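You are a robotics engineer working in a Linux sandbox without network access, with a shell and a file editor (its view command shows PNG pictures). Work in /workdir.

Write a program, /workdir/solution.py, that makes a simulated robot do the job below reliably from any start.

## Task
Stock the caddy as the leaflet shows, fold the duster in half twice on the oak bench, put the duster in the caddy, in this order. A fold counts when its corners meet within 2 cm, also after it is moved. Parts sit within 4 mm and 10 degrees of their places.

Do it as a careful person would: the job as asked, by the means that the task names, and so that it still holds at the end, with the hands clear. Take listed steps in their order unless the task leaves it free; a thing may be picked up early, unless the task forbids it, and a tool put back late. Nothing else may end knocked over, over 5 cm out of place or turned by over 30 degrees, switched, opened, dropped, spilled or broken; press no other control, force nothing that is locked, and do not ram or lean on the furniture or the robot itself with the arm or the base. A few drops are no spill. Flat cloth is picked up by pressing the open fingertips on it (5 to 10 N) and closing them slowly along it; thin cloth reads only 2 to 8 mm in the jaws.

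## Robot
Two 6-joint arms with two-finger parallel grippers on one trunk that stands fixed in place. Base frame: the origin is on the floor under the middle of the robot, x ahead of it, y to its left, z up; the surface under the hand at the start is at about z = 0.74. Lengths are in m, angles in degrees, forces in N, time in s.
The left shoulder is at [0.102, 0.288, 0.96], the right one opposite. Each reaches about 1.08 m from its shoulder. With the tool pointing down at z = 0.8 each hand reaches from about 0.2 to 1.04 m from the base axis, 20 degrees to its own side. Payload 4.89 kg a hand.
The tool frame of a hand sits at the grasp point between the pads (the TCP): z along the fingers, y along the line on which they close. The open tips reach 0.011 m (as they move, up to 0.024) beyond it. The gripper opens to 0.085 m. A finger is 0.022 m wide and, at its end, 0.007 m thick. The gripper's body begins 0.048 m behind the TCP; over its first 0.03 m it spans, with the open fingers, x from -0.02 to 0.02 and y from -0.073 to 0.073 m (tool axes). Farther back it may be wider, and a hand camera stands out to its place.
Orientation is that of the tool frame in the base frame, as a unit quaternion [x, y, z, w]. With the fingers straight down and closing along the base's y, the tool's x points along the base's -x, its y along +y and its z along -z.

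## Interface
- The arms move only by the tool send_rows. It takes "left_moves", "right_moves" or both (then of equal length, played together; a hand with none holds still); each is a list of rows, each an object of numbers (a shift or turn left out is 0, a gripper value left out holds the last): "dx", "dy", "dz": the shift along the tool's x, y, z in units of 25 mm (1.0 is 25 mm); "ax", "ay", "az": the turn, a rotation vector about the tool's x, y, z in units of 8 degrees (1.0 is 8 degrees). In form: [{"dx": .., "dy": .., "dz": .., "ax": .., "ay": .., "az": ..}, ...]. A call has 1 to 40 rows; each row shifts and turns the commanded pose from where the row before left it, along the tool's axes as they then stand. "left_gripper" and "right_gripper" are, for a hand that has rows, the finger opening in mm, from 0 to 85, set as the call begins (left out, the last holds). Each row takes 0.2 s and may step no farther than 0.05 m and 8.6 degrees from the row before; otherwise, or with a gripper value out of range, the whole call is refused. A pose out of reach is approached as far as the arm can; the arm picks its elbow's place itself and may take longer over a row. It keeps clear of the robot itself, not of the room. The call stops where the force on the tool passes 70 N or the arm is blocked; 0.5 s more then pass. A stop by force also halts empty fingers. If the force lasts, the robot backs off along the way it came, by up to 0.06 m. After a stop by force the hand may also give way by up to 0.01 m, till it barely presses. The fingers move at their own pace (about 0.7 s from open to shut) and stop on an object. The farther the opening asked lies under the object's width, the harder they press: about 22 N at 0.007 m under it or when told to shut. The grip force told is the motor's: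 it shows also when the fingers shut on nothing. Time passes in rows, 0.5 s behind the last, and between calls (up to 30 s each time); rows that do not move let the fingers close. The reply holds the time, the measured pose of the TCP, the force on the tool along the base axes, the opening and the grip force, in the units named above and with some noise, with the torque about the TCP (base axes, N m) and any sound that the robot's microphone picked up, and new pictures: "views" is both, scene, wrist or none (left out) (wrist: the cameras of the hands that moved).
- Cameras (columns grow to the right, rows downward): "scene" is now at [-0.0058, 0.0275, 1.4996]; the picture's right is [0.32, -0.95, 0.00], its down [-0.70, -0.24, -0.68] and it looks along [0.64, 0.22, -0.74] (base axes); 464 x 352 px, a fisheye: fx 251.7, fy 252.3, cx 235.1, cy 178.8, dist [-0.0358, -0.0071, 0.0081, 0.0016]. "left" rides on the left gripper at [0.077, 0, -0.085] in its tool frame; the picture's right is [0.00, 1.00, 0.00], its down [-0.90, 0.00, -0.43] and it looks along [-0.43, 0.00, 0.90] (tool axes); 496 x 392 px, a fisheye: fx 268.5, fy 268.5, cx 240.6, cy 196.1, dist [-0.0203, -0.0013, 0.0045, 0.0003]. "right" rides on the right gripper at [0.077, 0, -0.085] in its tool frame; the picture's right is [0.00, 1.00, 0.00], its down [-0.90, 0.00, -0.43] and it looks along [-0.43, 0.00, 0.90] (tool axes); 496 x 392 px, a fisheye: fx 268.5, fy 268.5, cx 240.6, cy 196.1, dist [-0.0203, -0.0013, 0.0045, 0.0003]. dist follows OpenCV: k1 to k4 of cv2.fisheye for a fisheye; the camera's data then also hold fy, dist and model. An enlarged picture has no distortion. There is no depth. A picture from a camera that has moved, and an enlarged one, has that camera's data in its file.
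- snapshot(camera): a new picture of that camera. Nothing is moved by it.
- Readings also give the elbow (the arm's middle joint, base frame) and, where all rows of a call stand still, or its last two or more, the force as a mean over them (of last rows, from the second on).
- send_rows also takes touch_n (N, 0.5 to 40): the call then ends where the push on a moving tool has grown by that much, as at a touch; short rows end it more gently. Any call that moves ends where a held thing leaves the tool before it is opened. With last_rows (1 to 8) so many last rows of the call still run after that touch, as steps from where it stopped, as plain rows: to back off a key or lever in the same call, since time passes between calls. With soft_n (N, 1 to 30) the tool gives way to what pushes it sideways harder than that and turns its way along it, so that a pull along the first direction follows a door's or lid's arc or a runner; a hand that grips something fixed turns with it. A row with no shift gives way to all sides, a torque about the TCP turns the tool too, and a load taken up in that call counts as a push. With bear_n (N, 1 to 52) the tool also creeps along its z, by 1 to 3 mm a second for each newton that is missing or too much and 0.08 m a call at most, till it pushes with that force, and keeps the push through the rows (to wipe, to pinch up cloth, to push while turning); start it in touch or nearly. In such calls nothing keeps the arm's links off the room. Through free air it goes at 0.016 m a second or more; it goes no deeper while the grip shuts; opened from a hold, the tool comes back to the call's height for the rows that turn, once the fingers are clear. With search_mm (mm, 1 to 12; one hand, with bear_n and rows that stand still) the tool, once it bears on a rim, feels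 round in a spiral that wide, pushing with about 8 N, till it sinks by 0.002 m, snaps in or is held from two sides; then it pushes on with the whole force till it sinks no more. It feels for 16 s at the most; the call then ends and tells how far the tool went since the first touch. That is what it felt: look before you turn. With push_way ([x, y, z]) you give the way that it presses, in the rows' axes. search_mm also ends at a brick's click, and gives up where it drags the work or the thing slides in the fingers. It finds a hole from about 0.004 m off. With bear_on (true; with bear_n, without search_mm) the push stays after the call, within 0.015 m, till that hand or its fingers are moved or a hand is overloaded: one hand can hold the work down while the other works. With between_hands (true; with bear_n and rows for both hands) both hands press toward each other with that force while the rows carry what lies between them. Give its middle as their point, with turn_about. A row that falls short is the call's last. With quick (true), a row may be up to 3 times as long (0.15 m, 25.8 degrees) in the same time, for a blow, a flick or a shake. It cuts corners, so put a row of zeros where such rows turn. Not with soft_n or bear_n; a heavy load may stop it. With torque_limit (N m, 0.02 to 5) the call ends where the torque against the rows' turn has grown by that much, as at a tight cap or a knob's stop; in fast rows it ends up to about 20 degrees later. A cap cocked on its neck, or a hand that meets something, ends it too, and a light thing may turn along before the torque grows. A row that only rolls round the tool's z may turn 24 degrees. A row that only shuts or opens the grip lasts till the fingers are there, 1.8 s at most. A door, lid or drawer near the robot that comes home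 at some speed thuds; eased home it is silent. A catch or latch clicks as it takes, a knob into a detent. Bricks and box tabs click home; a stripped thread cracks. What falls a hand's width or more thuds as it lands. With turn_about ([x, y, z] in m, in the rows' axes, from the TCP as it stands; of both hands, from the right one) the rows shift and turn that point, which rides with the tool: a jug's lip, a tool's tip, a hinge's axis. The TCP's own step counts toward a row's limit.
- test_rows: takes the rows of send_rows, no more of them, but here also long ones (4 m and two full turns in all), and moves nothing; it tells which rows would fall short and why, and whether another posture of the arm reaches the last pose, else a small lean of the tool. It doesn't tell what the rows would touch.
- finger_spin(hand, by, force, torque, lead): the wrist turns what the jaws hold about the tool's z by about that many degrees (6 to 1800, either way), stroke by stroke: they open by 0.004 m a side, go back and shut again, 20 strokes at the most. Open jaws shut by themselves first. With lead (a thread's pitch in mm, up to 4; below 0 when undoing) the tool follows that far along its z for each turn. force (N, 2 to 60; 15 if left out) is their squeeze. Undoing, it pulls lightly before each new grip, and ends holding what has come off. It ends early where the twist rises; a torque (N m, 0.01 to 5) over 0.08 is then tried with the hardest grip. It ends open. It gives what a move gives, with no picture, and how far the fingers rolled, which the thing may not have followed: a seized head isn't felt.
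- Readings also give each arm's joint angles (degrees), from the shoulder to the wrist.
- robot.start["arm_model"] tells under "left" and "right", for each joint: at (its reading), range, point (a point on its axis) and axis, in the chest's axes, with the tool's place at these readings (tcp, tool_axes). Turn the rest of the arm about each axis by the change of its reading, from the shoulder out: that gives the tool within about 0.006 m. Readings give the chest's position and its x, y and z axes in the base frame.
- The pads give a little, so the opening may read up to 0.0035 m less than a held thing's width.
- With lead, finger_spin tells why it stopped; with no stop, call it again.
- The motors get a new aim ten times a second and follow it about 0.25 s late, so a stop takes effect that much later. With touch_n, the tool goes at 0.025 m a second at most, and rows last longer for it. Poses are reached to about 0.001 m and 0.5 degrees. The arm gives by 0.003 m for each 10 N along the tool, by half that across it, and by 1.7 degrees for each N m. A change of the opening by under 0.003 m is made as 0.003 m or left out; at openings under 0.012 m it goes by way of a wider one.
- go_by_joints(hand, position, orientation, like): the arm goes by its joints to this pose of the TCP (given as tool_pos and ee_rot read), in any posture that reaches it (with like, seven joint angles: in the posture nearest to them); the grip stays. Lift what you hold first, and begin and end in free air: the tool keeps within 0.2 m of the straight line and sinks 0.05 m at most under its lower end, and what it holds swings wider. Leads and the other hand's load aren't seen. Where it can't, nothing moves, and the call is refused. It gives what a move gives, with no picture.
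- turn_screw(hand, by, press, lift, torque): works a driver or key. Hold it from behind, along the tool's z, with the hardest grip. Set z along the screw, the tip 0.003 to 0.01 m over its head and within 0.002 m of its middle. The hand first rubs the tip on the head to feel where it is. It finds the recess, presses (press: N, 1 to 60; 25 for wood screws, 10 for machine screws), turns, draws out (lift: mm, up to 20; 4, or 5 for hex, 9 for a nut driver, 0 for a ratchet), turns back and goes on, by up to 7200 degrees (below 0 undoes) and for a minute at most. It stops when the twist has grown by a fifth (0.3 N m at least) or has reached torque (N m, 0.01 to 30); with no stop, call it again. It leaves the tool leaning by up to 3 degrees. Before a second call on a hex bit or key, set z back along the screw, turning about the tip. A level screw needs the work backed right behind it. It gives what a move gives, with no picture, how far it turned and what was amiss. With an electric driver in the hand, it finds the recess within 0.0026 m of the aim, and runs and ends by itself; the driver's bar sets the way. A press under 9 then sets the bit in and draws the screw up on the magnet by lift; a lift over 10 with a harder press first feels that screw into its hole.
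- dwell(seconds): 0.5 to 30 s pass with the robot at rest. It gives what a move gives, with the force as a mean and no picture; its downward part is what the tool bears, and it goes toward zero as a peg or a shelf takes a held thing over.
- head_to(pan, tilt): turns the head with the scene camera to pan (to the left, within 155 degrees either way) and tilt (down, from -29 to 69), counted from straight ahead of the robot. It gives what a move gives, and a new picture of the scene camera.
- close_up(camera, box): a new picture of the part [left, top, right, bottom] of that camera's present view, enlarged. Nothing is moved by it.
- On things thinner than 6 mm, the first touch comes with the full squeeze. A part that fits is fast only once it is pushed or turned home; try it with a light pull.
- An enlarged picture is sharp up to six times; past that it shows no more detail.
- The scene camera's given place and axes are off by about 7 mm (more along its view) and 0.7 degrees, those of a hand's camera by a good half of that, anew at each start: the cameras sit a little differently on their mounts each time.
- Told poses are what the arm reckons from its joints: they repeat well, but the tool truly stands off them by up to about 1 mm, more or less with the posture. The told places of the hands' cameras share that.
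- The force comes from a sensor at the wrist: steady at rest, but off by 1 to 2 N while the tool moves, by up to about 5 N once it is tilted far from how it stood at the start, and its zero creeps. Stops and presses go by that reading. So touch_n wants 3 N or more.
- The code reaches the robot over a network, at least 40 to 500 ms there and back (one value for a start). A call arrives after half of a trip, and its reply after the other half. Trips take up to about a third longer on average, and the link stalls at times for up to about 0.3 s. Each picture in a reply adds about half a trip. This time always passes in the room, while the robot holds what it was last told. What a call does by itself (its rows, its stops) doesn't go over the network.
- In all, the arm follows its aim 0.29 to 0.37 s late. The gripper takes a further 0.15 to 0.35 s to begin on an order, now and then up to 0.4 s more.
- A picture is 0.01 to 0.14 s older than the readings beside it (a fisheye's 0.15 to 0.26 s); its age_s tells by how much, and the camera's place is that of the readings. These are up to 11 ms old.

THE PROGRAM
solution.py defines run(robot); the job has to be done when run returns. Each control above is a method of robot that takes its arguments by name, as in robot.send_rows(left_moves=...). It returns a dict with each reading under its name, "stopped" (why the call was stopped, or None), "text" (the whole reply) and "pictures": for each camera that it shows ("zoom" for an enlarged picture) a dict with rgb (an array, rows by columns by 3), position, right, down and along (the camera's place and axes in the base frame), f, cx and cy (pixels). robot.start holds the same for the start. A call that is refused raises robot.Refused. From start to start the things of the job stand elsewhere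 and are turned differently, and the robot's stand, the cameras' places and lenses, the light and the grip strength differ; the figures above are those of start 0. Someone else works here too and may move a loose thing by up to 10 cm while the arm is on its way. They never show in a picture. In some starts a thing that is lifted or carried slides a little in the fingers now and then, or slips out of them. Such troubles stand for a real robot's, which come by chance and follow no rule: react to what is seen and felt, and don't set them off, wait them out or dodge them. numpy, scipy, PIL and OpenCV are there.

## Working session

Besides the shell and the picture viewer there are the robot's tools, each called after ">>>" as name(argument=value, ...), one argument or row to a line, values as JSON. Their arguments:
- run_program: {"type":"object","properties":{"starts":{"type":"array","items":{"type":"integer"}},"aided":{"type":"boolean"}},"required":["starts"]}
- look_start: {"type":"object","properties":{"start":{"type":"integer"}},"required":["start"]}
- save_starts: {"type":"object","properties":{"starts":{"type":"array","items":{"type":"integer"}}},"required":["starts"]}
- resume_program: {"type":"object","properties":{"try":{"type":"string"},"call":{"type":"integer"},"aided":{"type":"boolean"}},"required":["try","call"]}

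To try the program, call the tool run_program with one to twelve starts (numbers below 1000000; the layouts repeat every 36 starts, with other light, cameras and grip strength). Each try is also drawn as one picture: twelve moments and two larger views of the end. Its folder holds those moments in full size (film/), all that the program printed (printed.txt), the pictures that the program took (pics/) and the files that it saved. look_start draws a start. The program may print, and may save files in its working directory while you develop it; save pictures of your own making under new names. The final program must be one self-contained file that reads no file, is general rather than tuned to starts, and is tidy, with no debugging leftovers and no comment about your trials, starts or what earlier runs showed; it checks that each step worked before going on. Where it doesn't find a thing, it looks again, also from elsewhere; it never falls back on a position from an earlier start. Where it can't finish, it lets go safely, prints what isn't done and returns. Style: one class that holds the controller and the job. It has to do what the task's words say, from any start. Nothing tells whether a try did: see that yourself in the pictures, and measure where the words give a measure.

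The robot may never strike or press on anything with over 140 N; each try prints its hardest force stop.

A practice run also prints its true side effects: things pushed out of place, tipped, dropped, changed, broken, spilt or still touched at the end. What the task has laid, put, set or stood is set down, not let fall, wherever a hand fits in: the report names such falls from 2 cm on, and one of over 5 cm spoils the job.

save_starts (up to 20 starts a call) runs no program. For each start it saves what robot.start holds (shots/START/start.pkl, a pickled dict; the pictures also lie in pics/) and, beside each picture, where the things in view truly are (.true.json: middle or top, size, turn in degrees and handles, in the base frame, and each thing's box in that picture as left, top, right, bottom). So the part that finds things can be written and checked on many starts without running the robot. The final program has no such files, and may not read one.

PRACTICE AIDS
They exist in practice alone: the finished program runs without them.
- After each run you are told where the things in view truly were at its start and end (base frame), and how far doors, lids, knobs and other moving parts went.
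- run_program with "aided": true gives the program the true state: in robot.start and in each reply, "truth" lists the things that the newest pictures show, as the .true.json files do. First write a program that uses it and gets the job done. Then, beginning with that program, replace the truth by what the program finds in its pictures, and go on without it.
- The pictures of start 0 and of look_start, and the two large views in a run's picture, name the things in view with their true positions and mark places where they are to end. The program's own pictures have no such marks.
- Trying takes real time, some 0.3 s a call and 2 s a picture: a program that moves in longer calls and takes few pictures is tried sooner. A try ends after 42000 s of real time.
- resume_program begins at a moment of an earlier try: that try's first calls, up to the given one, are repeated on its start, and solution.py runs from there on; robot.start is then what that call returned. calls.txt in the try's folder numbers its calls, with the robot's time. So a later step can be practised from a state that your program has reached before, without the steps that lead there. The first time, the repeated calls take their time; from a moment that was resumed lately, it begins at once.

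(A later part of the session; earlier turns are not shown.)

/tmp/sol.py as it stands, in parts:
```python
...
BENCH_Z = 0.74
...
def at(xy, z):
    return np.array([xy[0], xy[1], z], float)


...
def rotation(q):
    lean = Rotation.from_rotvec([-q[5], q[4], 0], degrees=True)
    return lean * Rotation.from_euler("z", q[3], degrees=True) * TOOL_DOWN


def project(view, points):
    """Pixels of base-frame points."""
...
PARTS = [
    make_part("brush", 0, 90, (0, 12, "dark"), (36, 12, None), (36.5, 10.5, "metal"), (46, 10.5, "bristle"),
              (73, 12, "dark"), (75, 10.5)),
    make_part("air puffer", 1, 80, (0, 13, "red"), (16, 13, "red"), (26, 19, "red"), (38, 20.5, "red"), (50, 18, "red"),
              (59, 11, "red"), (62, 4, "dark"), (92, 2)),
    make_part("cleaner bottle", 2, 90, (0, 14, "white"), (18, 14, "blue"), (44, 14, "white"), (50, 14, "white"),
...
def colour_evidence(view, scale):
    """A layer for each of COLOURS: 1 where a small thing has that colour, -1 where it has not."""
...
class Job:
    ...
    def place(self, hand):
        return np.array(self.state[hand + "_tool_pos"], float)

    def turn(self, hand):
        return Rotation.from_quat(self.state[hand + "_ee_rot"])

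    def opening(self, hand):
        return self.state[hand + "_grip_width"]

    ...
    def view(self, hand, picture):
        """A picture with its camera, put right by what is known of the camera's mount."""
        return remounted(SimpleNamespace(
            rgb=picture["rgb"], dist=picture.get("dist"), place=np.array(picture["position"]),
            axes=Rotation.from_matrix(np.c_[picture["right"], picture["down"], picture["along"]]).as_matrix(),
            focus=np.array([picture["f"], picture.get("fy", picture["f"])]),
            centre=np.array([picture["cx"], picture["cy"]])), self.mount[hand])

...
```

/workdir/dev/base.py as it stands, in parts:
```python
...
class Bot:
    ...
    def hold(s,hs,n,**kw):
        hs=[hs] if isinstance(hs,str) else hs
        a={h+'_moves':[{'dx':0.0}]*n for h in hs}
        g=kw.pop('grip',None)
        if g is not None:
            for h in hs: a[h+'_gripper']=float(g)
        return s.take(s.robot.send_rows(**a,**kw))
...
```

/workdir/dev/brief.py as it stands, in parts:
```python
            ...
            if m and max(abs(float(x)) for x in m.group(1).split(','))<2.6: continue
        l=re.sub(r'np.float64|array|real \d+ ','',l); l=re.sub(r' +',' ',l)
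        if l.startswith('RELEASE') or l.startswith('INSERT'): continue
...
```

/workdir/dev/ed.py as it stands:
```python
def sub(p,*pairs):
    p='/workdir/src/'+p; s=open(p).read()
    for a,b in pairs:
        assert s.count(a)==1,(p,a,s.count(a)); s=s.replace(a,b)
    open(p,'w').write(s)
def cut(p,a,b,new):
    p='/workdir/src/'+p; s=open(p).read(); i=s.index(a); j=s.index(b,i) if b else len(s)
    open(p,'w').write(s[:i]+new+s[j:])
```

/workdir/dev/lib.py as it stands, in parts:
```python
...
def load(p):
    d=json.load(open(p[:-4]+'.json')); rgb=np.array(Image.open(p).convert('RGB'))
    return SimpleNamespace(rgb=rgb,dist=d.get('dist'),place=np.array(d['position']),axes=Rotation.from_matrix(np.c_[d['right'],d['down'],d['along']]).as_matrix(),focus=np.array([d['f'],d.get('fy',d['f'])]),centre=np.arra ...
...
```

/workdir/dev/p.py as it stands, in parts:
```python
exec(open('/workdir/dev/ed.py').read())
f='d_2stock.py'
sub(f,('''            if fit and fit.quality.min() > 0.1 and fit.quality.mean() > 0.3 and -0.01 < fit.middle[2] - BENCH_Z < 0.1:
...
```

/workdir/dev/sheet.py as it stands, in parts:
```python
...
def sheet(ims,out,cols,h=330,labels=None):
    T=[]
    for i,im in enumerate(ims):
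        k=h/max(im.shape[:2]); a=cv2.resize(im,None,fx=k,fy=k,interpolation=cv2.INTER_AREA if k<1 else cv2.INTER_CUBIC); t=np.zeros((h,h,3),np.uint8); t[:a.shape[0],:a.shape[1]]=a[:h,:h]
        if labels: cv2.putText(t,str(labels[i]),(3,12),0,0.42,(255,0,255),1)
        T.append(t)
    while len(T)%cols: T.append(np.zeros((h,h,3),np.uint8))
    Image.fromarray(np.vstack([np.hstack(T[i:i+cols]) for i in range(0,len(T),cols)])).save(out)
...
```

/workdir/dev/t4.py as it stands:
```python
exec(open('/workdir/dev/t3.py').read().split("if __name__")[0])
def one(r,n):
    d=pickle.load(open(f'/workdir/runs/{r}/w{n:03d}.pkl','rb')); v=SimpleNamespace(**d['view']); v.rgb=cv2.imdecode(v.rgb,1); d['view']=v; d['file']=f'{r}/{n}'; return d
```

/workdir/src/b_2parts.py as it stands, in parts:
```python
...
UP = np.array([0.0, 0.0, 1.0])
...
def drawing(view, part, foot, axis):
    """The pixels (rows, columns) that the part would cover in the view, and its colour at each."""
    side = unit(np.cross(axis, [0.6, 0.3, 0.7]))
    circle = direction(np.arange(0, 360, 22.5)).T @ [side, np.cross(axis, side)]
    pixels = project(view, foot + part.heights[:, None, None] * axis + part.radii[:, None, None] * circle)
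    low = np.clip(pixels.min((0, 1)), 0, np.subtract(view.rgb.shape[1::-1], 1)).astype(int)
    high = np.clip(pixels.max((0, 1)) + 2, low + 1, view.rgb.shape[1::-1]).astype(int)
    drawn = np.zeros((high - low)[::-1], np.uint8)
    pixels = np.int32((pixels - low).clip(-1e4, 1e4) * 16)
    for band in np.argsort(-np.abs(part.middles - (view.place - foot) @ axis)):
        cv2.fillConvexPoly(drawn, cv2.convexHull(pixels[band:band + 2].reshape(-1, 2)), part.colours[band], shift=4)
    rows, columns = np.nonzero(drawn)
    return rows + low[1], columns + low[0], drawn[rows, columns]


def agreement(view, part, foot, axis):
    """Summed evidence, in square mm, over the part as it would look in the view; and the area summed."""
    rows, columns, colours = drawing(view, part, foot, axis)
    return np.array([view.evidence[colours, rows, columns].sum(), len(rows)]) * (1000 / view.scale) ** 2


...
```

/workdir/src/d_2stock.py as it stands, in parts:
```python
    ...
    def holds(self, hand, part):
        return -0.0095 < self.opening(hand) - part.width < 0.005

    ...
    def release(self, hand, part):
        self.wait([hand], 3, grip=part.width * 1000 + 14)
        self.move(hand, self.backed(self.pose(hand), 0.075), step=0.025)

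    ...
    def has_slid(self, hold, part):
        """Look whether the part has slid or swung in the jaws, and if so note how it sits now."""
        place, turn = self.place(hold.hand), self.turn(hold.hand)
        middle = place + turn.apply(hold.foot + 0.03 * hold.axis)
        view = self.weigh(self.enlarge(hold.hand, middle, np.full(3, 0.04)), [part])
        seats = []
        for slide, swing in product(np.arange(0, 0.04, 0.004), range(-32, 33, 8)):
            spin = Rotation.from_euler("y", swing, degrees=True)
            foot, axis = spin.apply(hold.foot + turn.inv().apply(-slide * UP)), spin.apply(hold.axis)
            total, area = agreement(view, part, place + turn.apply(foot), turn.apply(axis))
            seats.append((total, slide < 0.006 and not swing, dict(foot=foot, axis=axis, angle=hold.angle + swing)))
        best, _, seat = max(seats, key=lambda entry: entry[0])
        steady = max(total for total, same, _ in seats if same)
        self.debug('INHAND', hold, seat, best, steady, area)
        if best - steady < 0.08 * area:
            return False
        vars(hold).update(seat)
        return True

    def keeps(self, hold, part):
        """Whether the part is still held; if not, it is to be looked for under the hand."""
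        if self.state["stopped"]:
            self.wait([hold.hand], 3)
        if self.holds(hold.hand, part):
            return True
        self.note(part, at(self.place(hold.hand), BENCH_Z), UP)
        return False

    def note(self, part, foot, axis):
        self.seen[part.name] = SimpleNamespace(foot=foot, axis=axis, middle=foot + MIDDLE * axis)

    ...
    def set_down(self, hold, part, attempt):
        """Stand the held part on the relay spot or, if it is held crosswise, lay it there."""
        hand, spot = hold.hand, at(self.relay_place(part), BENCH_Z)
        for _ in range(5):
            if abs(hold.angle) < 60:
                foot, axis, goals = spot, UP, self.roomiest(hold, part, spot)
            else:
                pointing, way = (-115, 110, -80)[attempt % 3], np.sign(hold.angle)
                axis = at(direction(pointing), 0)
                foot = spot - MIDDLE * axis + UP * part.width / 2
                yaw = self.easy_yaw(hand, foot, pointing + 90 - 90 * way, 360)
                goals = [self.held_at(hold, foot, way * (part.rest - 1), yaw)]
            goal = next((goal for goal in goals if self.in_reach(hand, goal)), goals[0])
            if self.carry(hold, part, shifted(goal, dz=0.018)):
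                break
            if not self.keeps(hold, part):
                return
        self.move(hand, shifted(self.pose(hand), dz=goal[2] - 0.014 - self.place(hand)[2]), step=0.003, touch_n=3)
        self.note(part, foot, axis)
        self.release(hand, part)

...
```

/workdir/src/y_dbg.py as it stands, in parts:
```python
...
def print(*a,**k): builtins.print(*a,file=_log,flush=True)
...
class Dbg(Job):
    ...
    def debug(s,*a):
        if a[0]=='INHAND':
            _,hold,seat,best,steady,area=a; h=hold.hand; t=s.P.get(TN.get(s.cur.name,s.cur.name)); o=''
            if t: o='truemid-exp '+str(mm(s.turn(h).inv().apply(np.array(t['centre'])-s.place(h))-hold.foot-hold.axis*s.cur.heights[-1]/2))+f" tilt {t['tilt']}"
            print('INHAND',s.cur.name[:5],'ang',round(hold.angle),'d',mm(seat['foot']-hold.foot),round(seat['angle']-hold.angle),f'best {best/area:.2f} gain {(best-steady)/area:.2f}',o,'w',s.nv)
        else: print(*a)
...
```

```bash
cd /workdir; python - <<'EOF'
import pickle,numpy as np
R=pickle.load(open('/tmp/inhand.pkl','rb'))
G={}
for r in R:
    S=r['S']; b=S[S[:,0].argmax()]; st=S[(S[:,2]<0.006)&(S[:,3]==0)]; st=st[st[:,0].argmax()]
    r['gain']=(b[0]-st[0])/st[1]; r['q']=st[0]/st[1]; r['b']=b; r['dt']=np.nan_to_num(r['dt'])
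    same=np.linalg.norm(r['off'])<0.0065 and abs(r['dt'])<5
    if same: G.setdefault((r['part'],r['ang']),[]).append((r['gain'],r['q']))
    elif np.linalg.norm(r['off'])<0.03: print(r['f'][9:],r['part'],r['ang'],'off',(r['off']*1000).round(),'dt',round(r['dt']),'q %.2f gain %.2f bq %.2f'%(r['q'],r['gain'],b[0]/b[1]),'est',(b[4:]*1000).round(),b[3])
for k in sorted(G):
    a=np.array(G[k]); print(k,len(a),'gain max %.2f p90 %.2f  q min %.2f med %.2f'%(a[:,0].max(),np.percentile(a[:,0],90),a[:,1].min(),np.median(a[:,1])))
EOF
```

```text
116/46 1 40 off [  9.   0. -12.] dt 0 q 0.90 gain 0.00 bq 0.90 est [0. 0. 0.] 0.0
116/47 1 40 off [  9.  -0. -13.] dt -1 q 0.89 gain 0.00 bq 0.89 est [0. 0. 0.] 0.0
116/48 1 40 off [  9.  -0. -12.] dt -1 q 0.88 gain 0.00 bq 0.88 est [0. 0. 0.] 0.0
116/142 3 0 off [-8. -0. 10.] dt 0 q 0.65 gain 0.01 bq 0.73 est [-2.  0. -0.] -8.0
116/143 3 0 off [-8. -0.  9.] dt 0 q 0.65 gain 0.02 bq 0.74 est [-2.  0. -0.] -8.0
116/144 3 0 off [-8.  0.  9.] dt 0 q 0.65 gain 0.03 bq 0.75 est [-2.  0. -0.] -8.0
116/145 3 0 off [-8. -0.  9.] dt 0 q 0.61 gain 0.01 bq 0.69 est [-2.  0. -0.] -8.0
116/147 3 0 off [-8. -0.  9.] dt 0 q 0.61 gain 0.02 bq 0.70 est [-2.  0. -0.] -8.0
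116/148 3 0 off [-8.  0. 10.] dt 0 q 0.62 gain 0.01 bq 0.69 est [-2.  0. -0.] -8.0
116/149 3 0 off [-8. -1.  9.] dt 1 q 0.55 gain 0.04 bq 0.65 est [-2.  0. -0.] -8.0
116/150 3 0 off [-8.  0.  9.] dt 0 q 0.57 gain 0.03 bq 0.67 est [-2.  0. -0.] -8.0
117/54 0 90 off [-1.  0.  5.] dt 6 q 0.78 gain 0.00 bq 0.78 est [ 0. -0.  4.] 0.0
117/55 0 90 off [-1. -0.  5.] dt 6 q 0.79 gain 0.00 bq 0.79 est [ 0. -0.  4.] 0.0
117/56 0 90 off [-0.  0.  5.] dt 6 q 0.73 gain 0.00 bq 0.73 est [ 0.  0. -0.] 0.0
122/71 2 90 off [ 2. -1. 13.] dt 0 q 0.25 gain 0.37 bq 0.69 est [ 0. -0. 12.] 0.0
122/98 2 40 off [ 9. -0. 17.] dt -19 q -0.29 gain 0.72 bq 0.62 est [ 4. -0. 31.] -8.0
124/142 1 0 off [ 1. -2. 18.] dt 20 q 0.00 gain 0.39 bq 0.71 est [-5. -0. 28.] -8.0
142/160 0 0 off [1. 0. 8.] dt 1 q 0.43 gain 0.14 bq 0.68 est [ 0. -0. 12.] 0.0
154/51 0 0 off [ 2. -0. -6.] dt 0 q 0.69 gain 0.00 bq 0.69 est [0. 0. 0.] 0.0
168/42 0 90 off [ 2. -0.  5.] dt 13 q 0.71 gain 0.00 bq 0.71 est [ 0. -0.  4.] 0.0
(0, -90) 5 gain max 0.04 p90 0.04  q min 0.44 med 0.48
(0, 0) 77 gain max 0.11 p90 0.02  q min 0.52 med 0.68
(0, 40) 26 gain max 0.04 p90 0.02  q min 0.65 med 0.69
(0, 90) 14 gain max 0.05 p90 0.04  q min 0.64 med 0.72
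(1, 0) 70 gain max 0.05 p90 0.04  q min 0.61 med 0.70
(1, 40) 6 gain max 0.08 p90 0.07  q min 0.65 med 0.68
(1, 80) 11 gain max 0.07 p90 0.06  q min 0.64 med 0.72
(2, -90) 2 gain max 0.00 p90 0.00  q min 0.63 med 0.64
(2, 0) 19 gain max 0.00 p90 0.00  q min 0.40 med 0.65
(2, 40) 2 gain max 0.00 p90 0.00  q min 0.63 med 0.66
(2, 90) 4 gain max 0.03 p90 0.02  q min 0.73 med 0.76
(3, 0) 16 gain max 0.02 p90 0.00  q min 0.74 med 0.79
```

```bash
cd /workdir; cat > /tmp/e.py <<'EOF'
exec(open('/workdir/dev/ed.py').read())
sub('b_2parts.py',('''    pixels = project(view, foot + part.heights[:, None, None] * axis + part.radii[:, None, None] * circle)
''','''    points = foot + part.heights[:, None, None] * axis + part.radii[:, None, None] * circle
    if np.min((points - view.place) @ view.axes[:, 2]) < 0.02:
        return np.zeros((3, 0), int)
    pixels = project(view, points)
'''))
sub('d_2stock.py',
('''            total, area = agreement(view, part, place + turn.apply(foot), turn.apply(axis))
            seats.append((total, slide < 0.006 and not swing, dict(foot=foot, axis=axis, angle=hold.angle + swing)))
''','''            total, area = agreement(view, part, place + turn.apply(foot), turn.apply(axis))
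            same = slide < 0.006 and not swing
            if same or place[2] + turn.apply(foot)[2] > BENCH_Z - 0.005:
                seats.append((total, same, dict(foot=foot, axis=axis, angle=hold.angle + swing)))
'''),
('''        best, _, seat = max(seats, key=lambda entry: entry[0])
        steady = max(total for total, same, _ in seats if same)
        self.debug('INHAND', hold, seat, best, steady, area)
        if best - steady < 0.08 * area:
''','''        best, _, seat = max(seats, key=lambda entry: entry[0])
        steady = max(total for total, same, _ in seats if same)
        area = agreement(view, part, place + turn.apply(hold.foot), turn.apply(hold.axis))[1]
        self.debug('INHAND', hold, seat, best, steady, area)
        if best < max(steady + 0.14 * area, 0.25 * area):
'''),
('return -0.0095 < self.opening(hand) - part.width < 0.005','return -0.0112 < self.opening(hand) - part.width < 0.005'),
('''        self.note(part, at(self.place(hold.hand), BENCH_Z), UP)
        return False
''','''        self.note(part, at(self.place(hold.hand), BENCH_Z), UP)
        self.release(hold.hand, part)
        return False
'''),
('dz=goal[2] - 0.014 - self.place(hand)[2])','dz=goal[2] - 0.025 - self.place(hand)[2])'))
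EOF
python /tmp/e.py; grep -nE "INHAND|PICK|STOP|RELEASE|TOUCH|HOLE|LOC|truth" runs/027_start116/log.txt | sed 's/np.float64//g; s/array//g; s/  */ /g' | cut -c1-150 | awk '/w 4[3-6]$/||/w 14[0-2]$/{print prev3; print prev2; print prev1; print} {prev3=prev2; prev2=prev1; prev1=$0}' | sort -un | head -40; grep -n "truth: caddy" runs/027_start116/log.txt | head; grep -n "truth: cleaning" runs/027_start122/log.txt runs/027_start171/log.txt runs/027_start172/log.txt| head
```

```text
60:TOUCH -0.0038 [0.6, -0.2, 2.0] 47.0
61:RELEASE right [ 0.65 -0.0984 0.8008 47.0291 -0.3152 -0.1372] [0.6, -0.2, 2.0] 0.0236 t 157 real 169 c 93 w 40
69: LOC air puffer c [572.0, 335.3, 760.8] tilt 80 hd -78 q [0.9 0.89] tot 3843 ERR [0.0, -0.7, -0.2] truetilt 80 0.6s
70:PICK air puffer ('left', 40, 0.0352, ([ 0.574, 0.334, 0.769, -78.081, 8.07 , -39.07 ])) t 188 real 196 c 107 w 44
71: truth: air puffer [0.563, 0.31, 0.782] tilt 72 yaw 4.0 c 109
72:INHAND air p ang 40 d [-8.5, 0.0, 13.5] 0 best 1.10 gain 0.11 truemid-exp [0.2, 0.3, 1.9] tilt 72 w 45
73: truth: air puffer [0.548, 0.276, 0.804] tilt 61 yaw 1.0 c 112
74:INHAND air p ang 40 d [0.0, 0.0, 0.0] 0 best 1.24 gain 0.00 truemid-exp [9.3, 0.2, -12.4] tilt 61 w 46
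264: truth: swab tube [0.486, -0.034, 0.789] tilt 0 yaw 128.0 c 366
265:INHAND swab ang 0 d [0.0, 0.0, 0.0] 0 best 0.98 gain 0.00 truemid-exp [-1.4, -0.6, 0.4] tilt 0 w 139
266: truth: swab tube [0.489, -0.075, 0.811] tilt 0 yaw 130.0 c 368
267:INHAND swab ang 0 d [0.0, 0.0, 0.0] 0 best 0.94 gain 0.00 truemid-exp [-2.0, 0.2, 0.3] tilt 0 w 140
268: truth: swab tube [0.502, -0.116, 0.79] tilt 0 yaw 134.0 c 370
269:INHAND swab ang 0 d [0.0, 0.0, 0.0] 0 best 0.88 gain 0.00 truemid-exp [-2.2, -0.0, 0.3] tilt 0 w 141
270: truth: swab tube [0.529, -0.152, 0.78] tilt 0 yaw 135.0 c 372
271:INHAND swab ang 0 d [-7.0, 0.0, -0.5] -8 best 0.78 gain 0.02 truemid-exp [-7.9, -0.1, 9.5] tilt 0 w 142
285:   truth: caddy [0.563, -0.183, 0.755] tilt 0 yaw -85.0 c 383
runs/027_start122/log.txt:131:   truth: cleaning job board [0.624, 0.416, 0.744] tilt 0 yaw -91.0 c 179
```

```bash
cd /workdir; sed -n 271,300p runs/027_start116/log.txt | sed 's/np.float64//g; s/array//g; s/  */ /g' | cut -c1-170; echo; sed -n 120,136p runs/027_start122/log.txt | sed 's/np.float64//g; s/array//g; s/  */ /g' | cut -c1-170; python - <<'EOF'
exec(open('/workdir/dev/t4.py').read())
W=[one('027_start116',n) for n in (140,141,142,143)]
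sheet([w['view'].rgb for w in W],'/tmp/a.png',4,330,[w['file'][9:] for w in W])
EOF
```

```text
INHAND swab ang 0 d [-7.0, 0.0, -0.5] -8 best 0.78 gain 0.02 truemid-exp [-7.9, -0.1, 9.5] tilt 0 w 142
 truth: swab tube [0.552, -0.194, 0.781] tilt 0 yaw 138.0 c 374
INHAND swab ang 0 d [-7.0, 0.0, -0.5] -8 best 0.80 gain 0.02 truemid-exp [-7.8, -0.0, 9.1] tilt 0 w 143
 truth: swab tube [0.57, -0.223, 0.781] tilt 0 yaw 141.0 c 376
INHAND swab ang 0 d [-7.0, 0.0, -0.5] -8 best 0.81 gain 0.04 truemid-exp [-8.1, 0.1, 9.1] tilt 0 w 144
 truth: swab tube [0.582, -0.244, 0.813] tilt 0 yaw 143.0 c 378
INHAND swab ang 0 d [-7.0, 0.0, -0.5] -8 best 0.64 gain 0.02 truemid-exp [-8.4, -0.1, 9.1] tilt 0 w 145
HOLE [ 0.0019 -0.0012]
 truth: swab tube [0.605, -0.244, 0.799] tilt 0 yaw 143.0 c 381
INHAND swab ang 0 d [-7.0, 0.0, -0.5] -8 best 0.36 gain 0.05 truemid-exp [-8.3, -0.3, 9.4] tilt 0 w 147
 truth: stubby brush [0.657, -0.097, 0.791] tilt 0 yaw 17.0 c 383
 truth: air puffer [0.662, -0.15, 0.8] tilt 0 yaw 87.0 c 383
 truth: cleaner bottle [0.667, -0.203, 0.79] tilt 0 yaw -133.0 c 383
 truth: swab tube [0.632, -0.246, 0.802] tilt 0 yaw 143.0 c 383
 truth: caddy [0.563, -0.183, 0.755] tilt 0 yaw -85.0 c 383
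INHAND swab ang 0 d [-7.0, 0.0, -0.5] -8 best 0.03 gain 0.05 truemid-exp [-8.5, 0.1, 9.7] tilt 0 w 148
 truth: swab tube [0.654, -0.245, 0.81] tilt 1 yaw 143.0 c 385
INHAND swab ang 0 d [-7.0, 0.0, -0.5] -8 best 0.61 gain 0.04 truemid-exp [-8.2, -0.6, 9.3] tilt 1 w 149
 truth: swab tube [0.654, -0.245, 0.804] tilt 1 yaw 143.0 c 387
TOUCH 0.0254 [0.3, -0.1, 1.5] 64.0
TOUCH 0.0254 [0.2, 0.1, 0.3] 64.0
SEARCH allow a turn about the tool's z of: [230.0, -110.0] the right tool went since the first touch: [-0.0003, 0.0008, 0.0] chest position: [-0.0001, 0.0001, 0.9601] che
TOUCH 0.0253 [-1.1, -2.4, 8.5] 64.0
 truth: swab tube [0.653, -0.244, 0.82] tilt 0 yaw 143.0 c 392
INSERT swab tube False t 651 real 690 c 392 w 149
 truth: swab tube [0.624, -0.233, 0.803] tilt 0 yaw 142.0 c 394
INHAND swab ang 0 d [-7.6, 0.0, 3.5] -8 best -0.11 gain 0.08 truemid-exp [-8.3, 0.2, 9.0] tilt 0 w 150
 truth: swab tube [0.602, -0.203, 0.801] tilt 1 yaw 139.0 c 397
INHAND swab ang -8 d [0.0, 0.0, 0.0] 0 best 0.33 gain 0.00 truemid-exp [-5.0, -0.2, 5.4] tilt 1 w 151
 truth: swab tube [0.571, -0.162, 0.784] tilt 1 yaw 136.0 c 399

INSERT air puffer True t 316 real 325 c 165 w 66
CADDY [ 0.6487 -0.2261 0. ] [0.648, -0.225, 0.755] t 319 real 328 c 167 w 67
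seated brush 0.77
seated air puffer 0.78
seated cleaner bottle -0.47
seated swab tube -0.51
SCAN left [0.8199 0.3926] 0.08 t 319 real 328 c 167 w 67
 LOC cleaner bottle c [816.7, 394.4, 754.6] tilt 90 hd -0 q [0.75 0.77] tot 2860 ERR [1.7, 0.4, 0.6] truetilt 90 0.5s
PICK cleaner bottle ('left', 90, 0.0275, ([ 0.821, 0.393, 0.768, 0. , -0.229, 0.458])) t 346 real 353 c 177 w 70
 truth: cleaner bottle [0.785, 0.393, 0.759] tilt 90 yaw 90.0 c 179
 truth: swab tube [0.531, 0.349, 0.783] tilt 0 yaw -6.0 c 179
 truth: cleaning job board [0.624, 0.416, 0.744] tilt 0 yaw -91.0 c 179
INHAND clean ang 90 d [-23.5, -0.1, 48.0] -24 best -0.35 gain 0.32 truemid-exp [1.6, -0.6, 13.4] tilt 90 w 71
 truth: cleaner bottle [0.782, 0.392, 0.757] tilt 101 yaw 99.0 c 182
STOP c 182 stopped in row 7 (left hand): the held thing left the tool; the commanded pose is now the measured one
SHORT c 182 {'left': [0.0, -0.0, -0.0]}
SCAN left [0.7601 0.3933] 0.08 t 354 real 362 c 183 w 71
```

View /tmp/a.png

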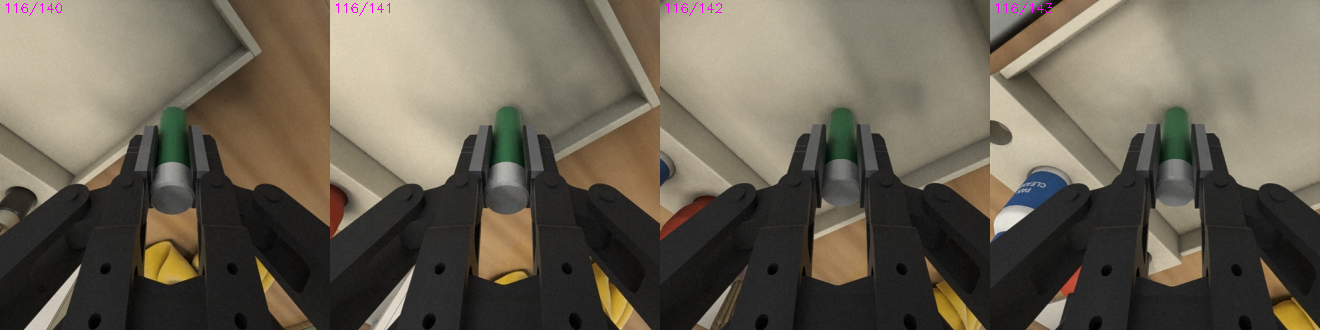

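```bash
cd /workdir; cat > /tmp/t6.py <<'EOF'
exec(open('/workdir/dev/t4.py').read())
from scipy.optimize import minimize
R=pickle.load(open('/tmp/inhand.pkl','rb')); out=[]
for r in R:
    if np.linalg.norm(r['off'])>0.03: continue
    a,b=r['f'].split('/'); w=one(a,int(b)); hold=w['hold']; part=m.PARTS[w['part']]; v=w['view']; v.evidence=m.colour_evidence(v,v.scale)
    place=w['pose'][:3]; turn=m.rotation(w['pose'])
    def seat(p):
        axis=m.Rotation.from_euler('y',p[2]*10,degrees=True).apply(hold.axis); mid=hold.foot+0.04*hold.axis+np.array([p[0],0,p[1]])*0.008
        return mid-0.04*axis,axis
    def cost(p):
        f,ax=seat(p); return -m.agreement(v,part,place+turn.apply(f),turn.apply(ax))[0]
    t0=time.time(); area=m.agreement(v,part,place+turn.apply(hold.foot),turn.apply(hold.axis))[1]
    c=lambda p: cost(p)/area+0.01*p@p
    down=turn.inv().apply(-m.UP)[[0,2]]
    fit=min((minimize(c,np.zeros(3),method='Nelder-Mead',options=dict(initial_simplex=np.eye(4,3)-0.25+[*(down*k),0],xatol=0.05,fatol=0.003)) for k in (0,2)),key=lambda f:f.fun)
    out.append((r['f'][9:],part.hole,r['ang'],r['off']*1000,np.nan_to_num(r['dt']),fit.x*[8,8,10],-cost(fit.x)/area,(cost(np.zeros(3))-cost(fit.x))/area,time.time()-t0))
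pickle.dump(out,open('/tmp/o.pkl','wb'))
G={}
for f,p,ang,off,dt,x,q,gain,t in out:
    if np.linalg.norm(off)<0.0065*1000 and abs(dt)<5: G.setdefault((p,ang),[]).append((*(x[:2]-off[[0,2]]),x[2],np.hypot(*x[:2]),gain,q,t))
    else: print(f,p,ang,off.round(),round(dt),'est',x.round(),'q %.2f gain %.2f'%(q,gain))
for k in sorted(G):
    a=np.array(G[k]); print(k,len(a),'err mean',a[:,:3].mean(0).round(1),'sd',a[:,:3].std(0).round(1),'max shift %.1f gain %.2f qmin %.2f t %.2f'%(a[:,3].max(),a[:,4].max(),a[:,5].min(),a[:,6].mean()))
EOF
python /tmp/t6.py
```

```text
116/46 1 40 [  9.   0. -12.] 0 est [ 0. -2. -0.] q 0.90 gain 0.00
116/47 1 40 [  9.  -0. -13.] -1 est [-1. -2. -1.] q 0.91 gain 0.02
116/48 1 40 [  9.  -0. -12.] -1 est [-1. -2.  1.] q 0.89 gain 0.01
116/142 3 0 [-8. -0. 10.] 0 est [  8. -14. -11.] q 0.90 gain 0.25
116/143 3 0 [-8. -0.  9.] 0 est [ 34. -54. -32.] q 4.83 gain 4.18
116/144 3 0 [-8.  0.  9.] 0 est [ 39. -53. -27.] q 5.16 gain 4.52
116/145 3 0 [-8. -0.  9.] 0 est [ 0. -3. -6.] q 0.67 gain 0.07
116/147 3 0 [-8. -0.  9.] 0 est [-3.  2. -5.] q 0.67 gain 0.06
116/148 3 0 [-8.  0. 10.] 0 est [-1. -2. -6.] q 0.68 gain 0.07
116/149 3 0 [-8. -1.  9.] 1 est [-7.  8. -3.] q 0.66 gain 0.11
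116/150 3 0 [-8.  0.  9.] 0 est [-6.  6. -3.] q 0.66 gain 0.09
117/54 0 90 [-1.  0.  5.] 6 est [  3.  -7. -19.] q 0.83 gain 0.10
117/55 0 90 [-1. -0.  5.] 6 est [  3.  -4. -12.] q 0.81 gain 0.06
117/56 0 90 [-0.  0.  5.] 6 est [ 1. -1. -9.] q 0.75 gain 0.02
122/71 2 90 [ 2. -1. 13.] 0 est [ 2. 11.  4.] q 0.62 gain 0.52
122/98 2 40 [ 9. -0. 17.] -19 est [  7.  22. -16.] q 0.43 gain 0.82
124/142 1 0 [ 1. -2. 18.] 20 est [-1. 20. -7.] q 0.34 gain 0.46
142/160 0 0 [1. 0. 8.] 1 est [ 7.  3. -7.] q 0.56 gain 0.32
154/51 0 0 [ 2. -0. -6.] 0 est [ 1. -3. -1.] q 0.77 gain 0.08
168/42 0 90 [ 2. -0.  5.] 13 est [0. 7. 5.] q 0.70 gain 0.07
(0, -90) 5 err mean [-4.6  5.3 -2.5] sd [1.  0.7 1. ] max shift 7.9 gain 0.05 qmin 0.47 t 0.04
(0, 0) 77 err mean [ 2.3 -0.5 -4.1] sd [6.  5.9 5.5] max shift 38.9 gain 0.65 qmin 0.59 t 0.06
(0, 40) 26 err mean [-0.6  0.2 -3.3] sd [1.  2.4 1.6] max shift 6.0 gain 0.05 qmin 0.65 t 0.06
(0, 90) 14 err mean [-0.4 -1.2 -5.7] sd [1.3 2.8 4.8] max shift 6.8 gain 0.10 qmin 0.71 t 0.05
(1, 0) 70 err mean [-5.5  6.6  0.3] sd [1.7 1.8 1.6] max shift 14.6 gain 0.16 qmin 0.63 t 0.05
(1, 40) 6 err mean [-5.   5.8 -0.9] sd [1.1 1.4 1.7] max shift 10.7 gain 0.13 qmin 0.66 t 0.07
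(1, 80) 11 err mean [-4.4  6.4 -1.5] sd [0.4 0.6 1.2] max shift 10.2 gain 0.12 qmin 0.65 t 0.04
(2, -90) 2 err mean [-1.8  2.9 -0.4] sd [0.5 0.5 0.6] max shift 9.2 gain 0.38 qmin 0.65 t 0.05
(2, 0) 19 err mean [-4.2  5.4  2.4] sd [1.3 1.5 0.9] max shift 10.6 gain 0.34 qmin 0.46 t 0.05
(2, 40) 2 err mean [-3.5  3.7  6.9] sd [0.2 0.6 0.2] max shift 6.6 gain 0.07 qmin 0.70 t 0.06
(2, 90) 4 err mean [ 0.1 -0.6  3.4] sd [0.4 0.3 1. ] max shift 3.7 gain 0.16 qmin 0.80 t 0.06
(3, 0) 16 err mean [ 10.9 -17.5 -10.1] sd [18.2 27.7 12.9] max shift 73.1 gain 5.27 qmin 0.81 t 0.08
```

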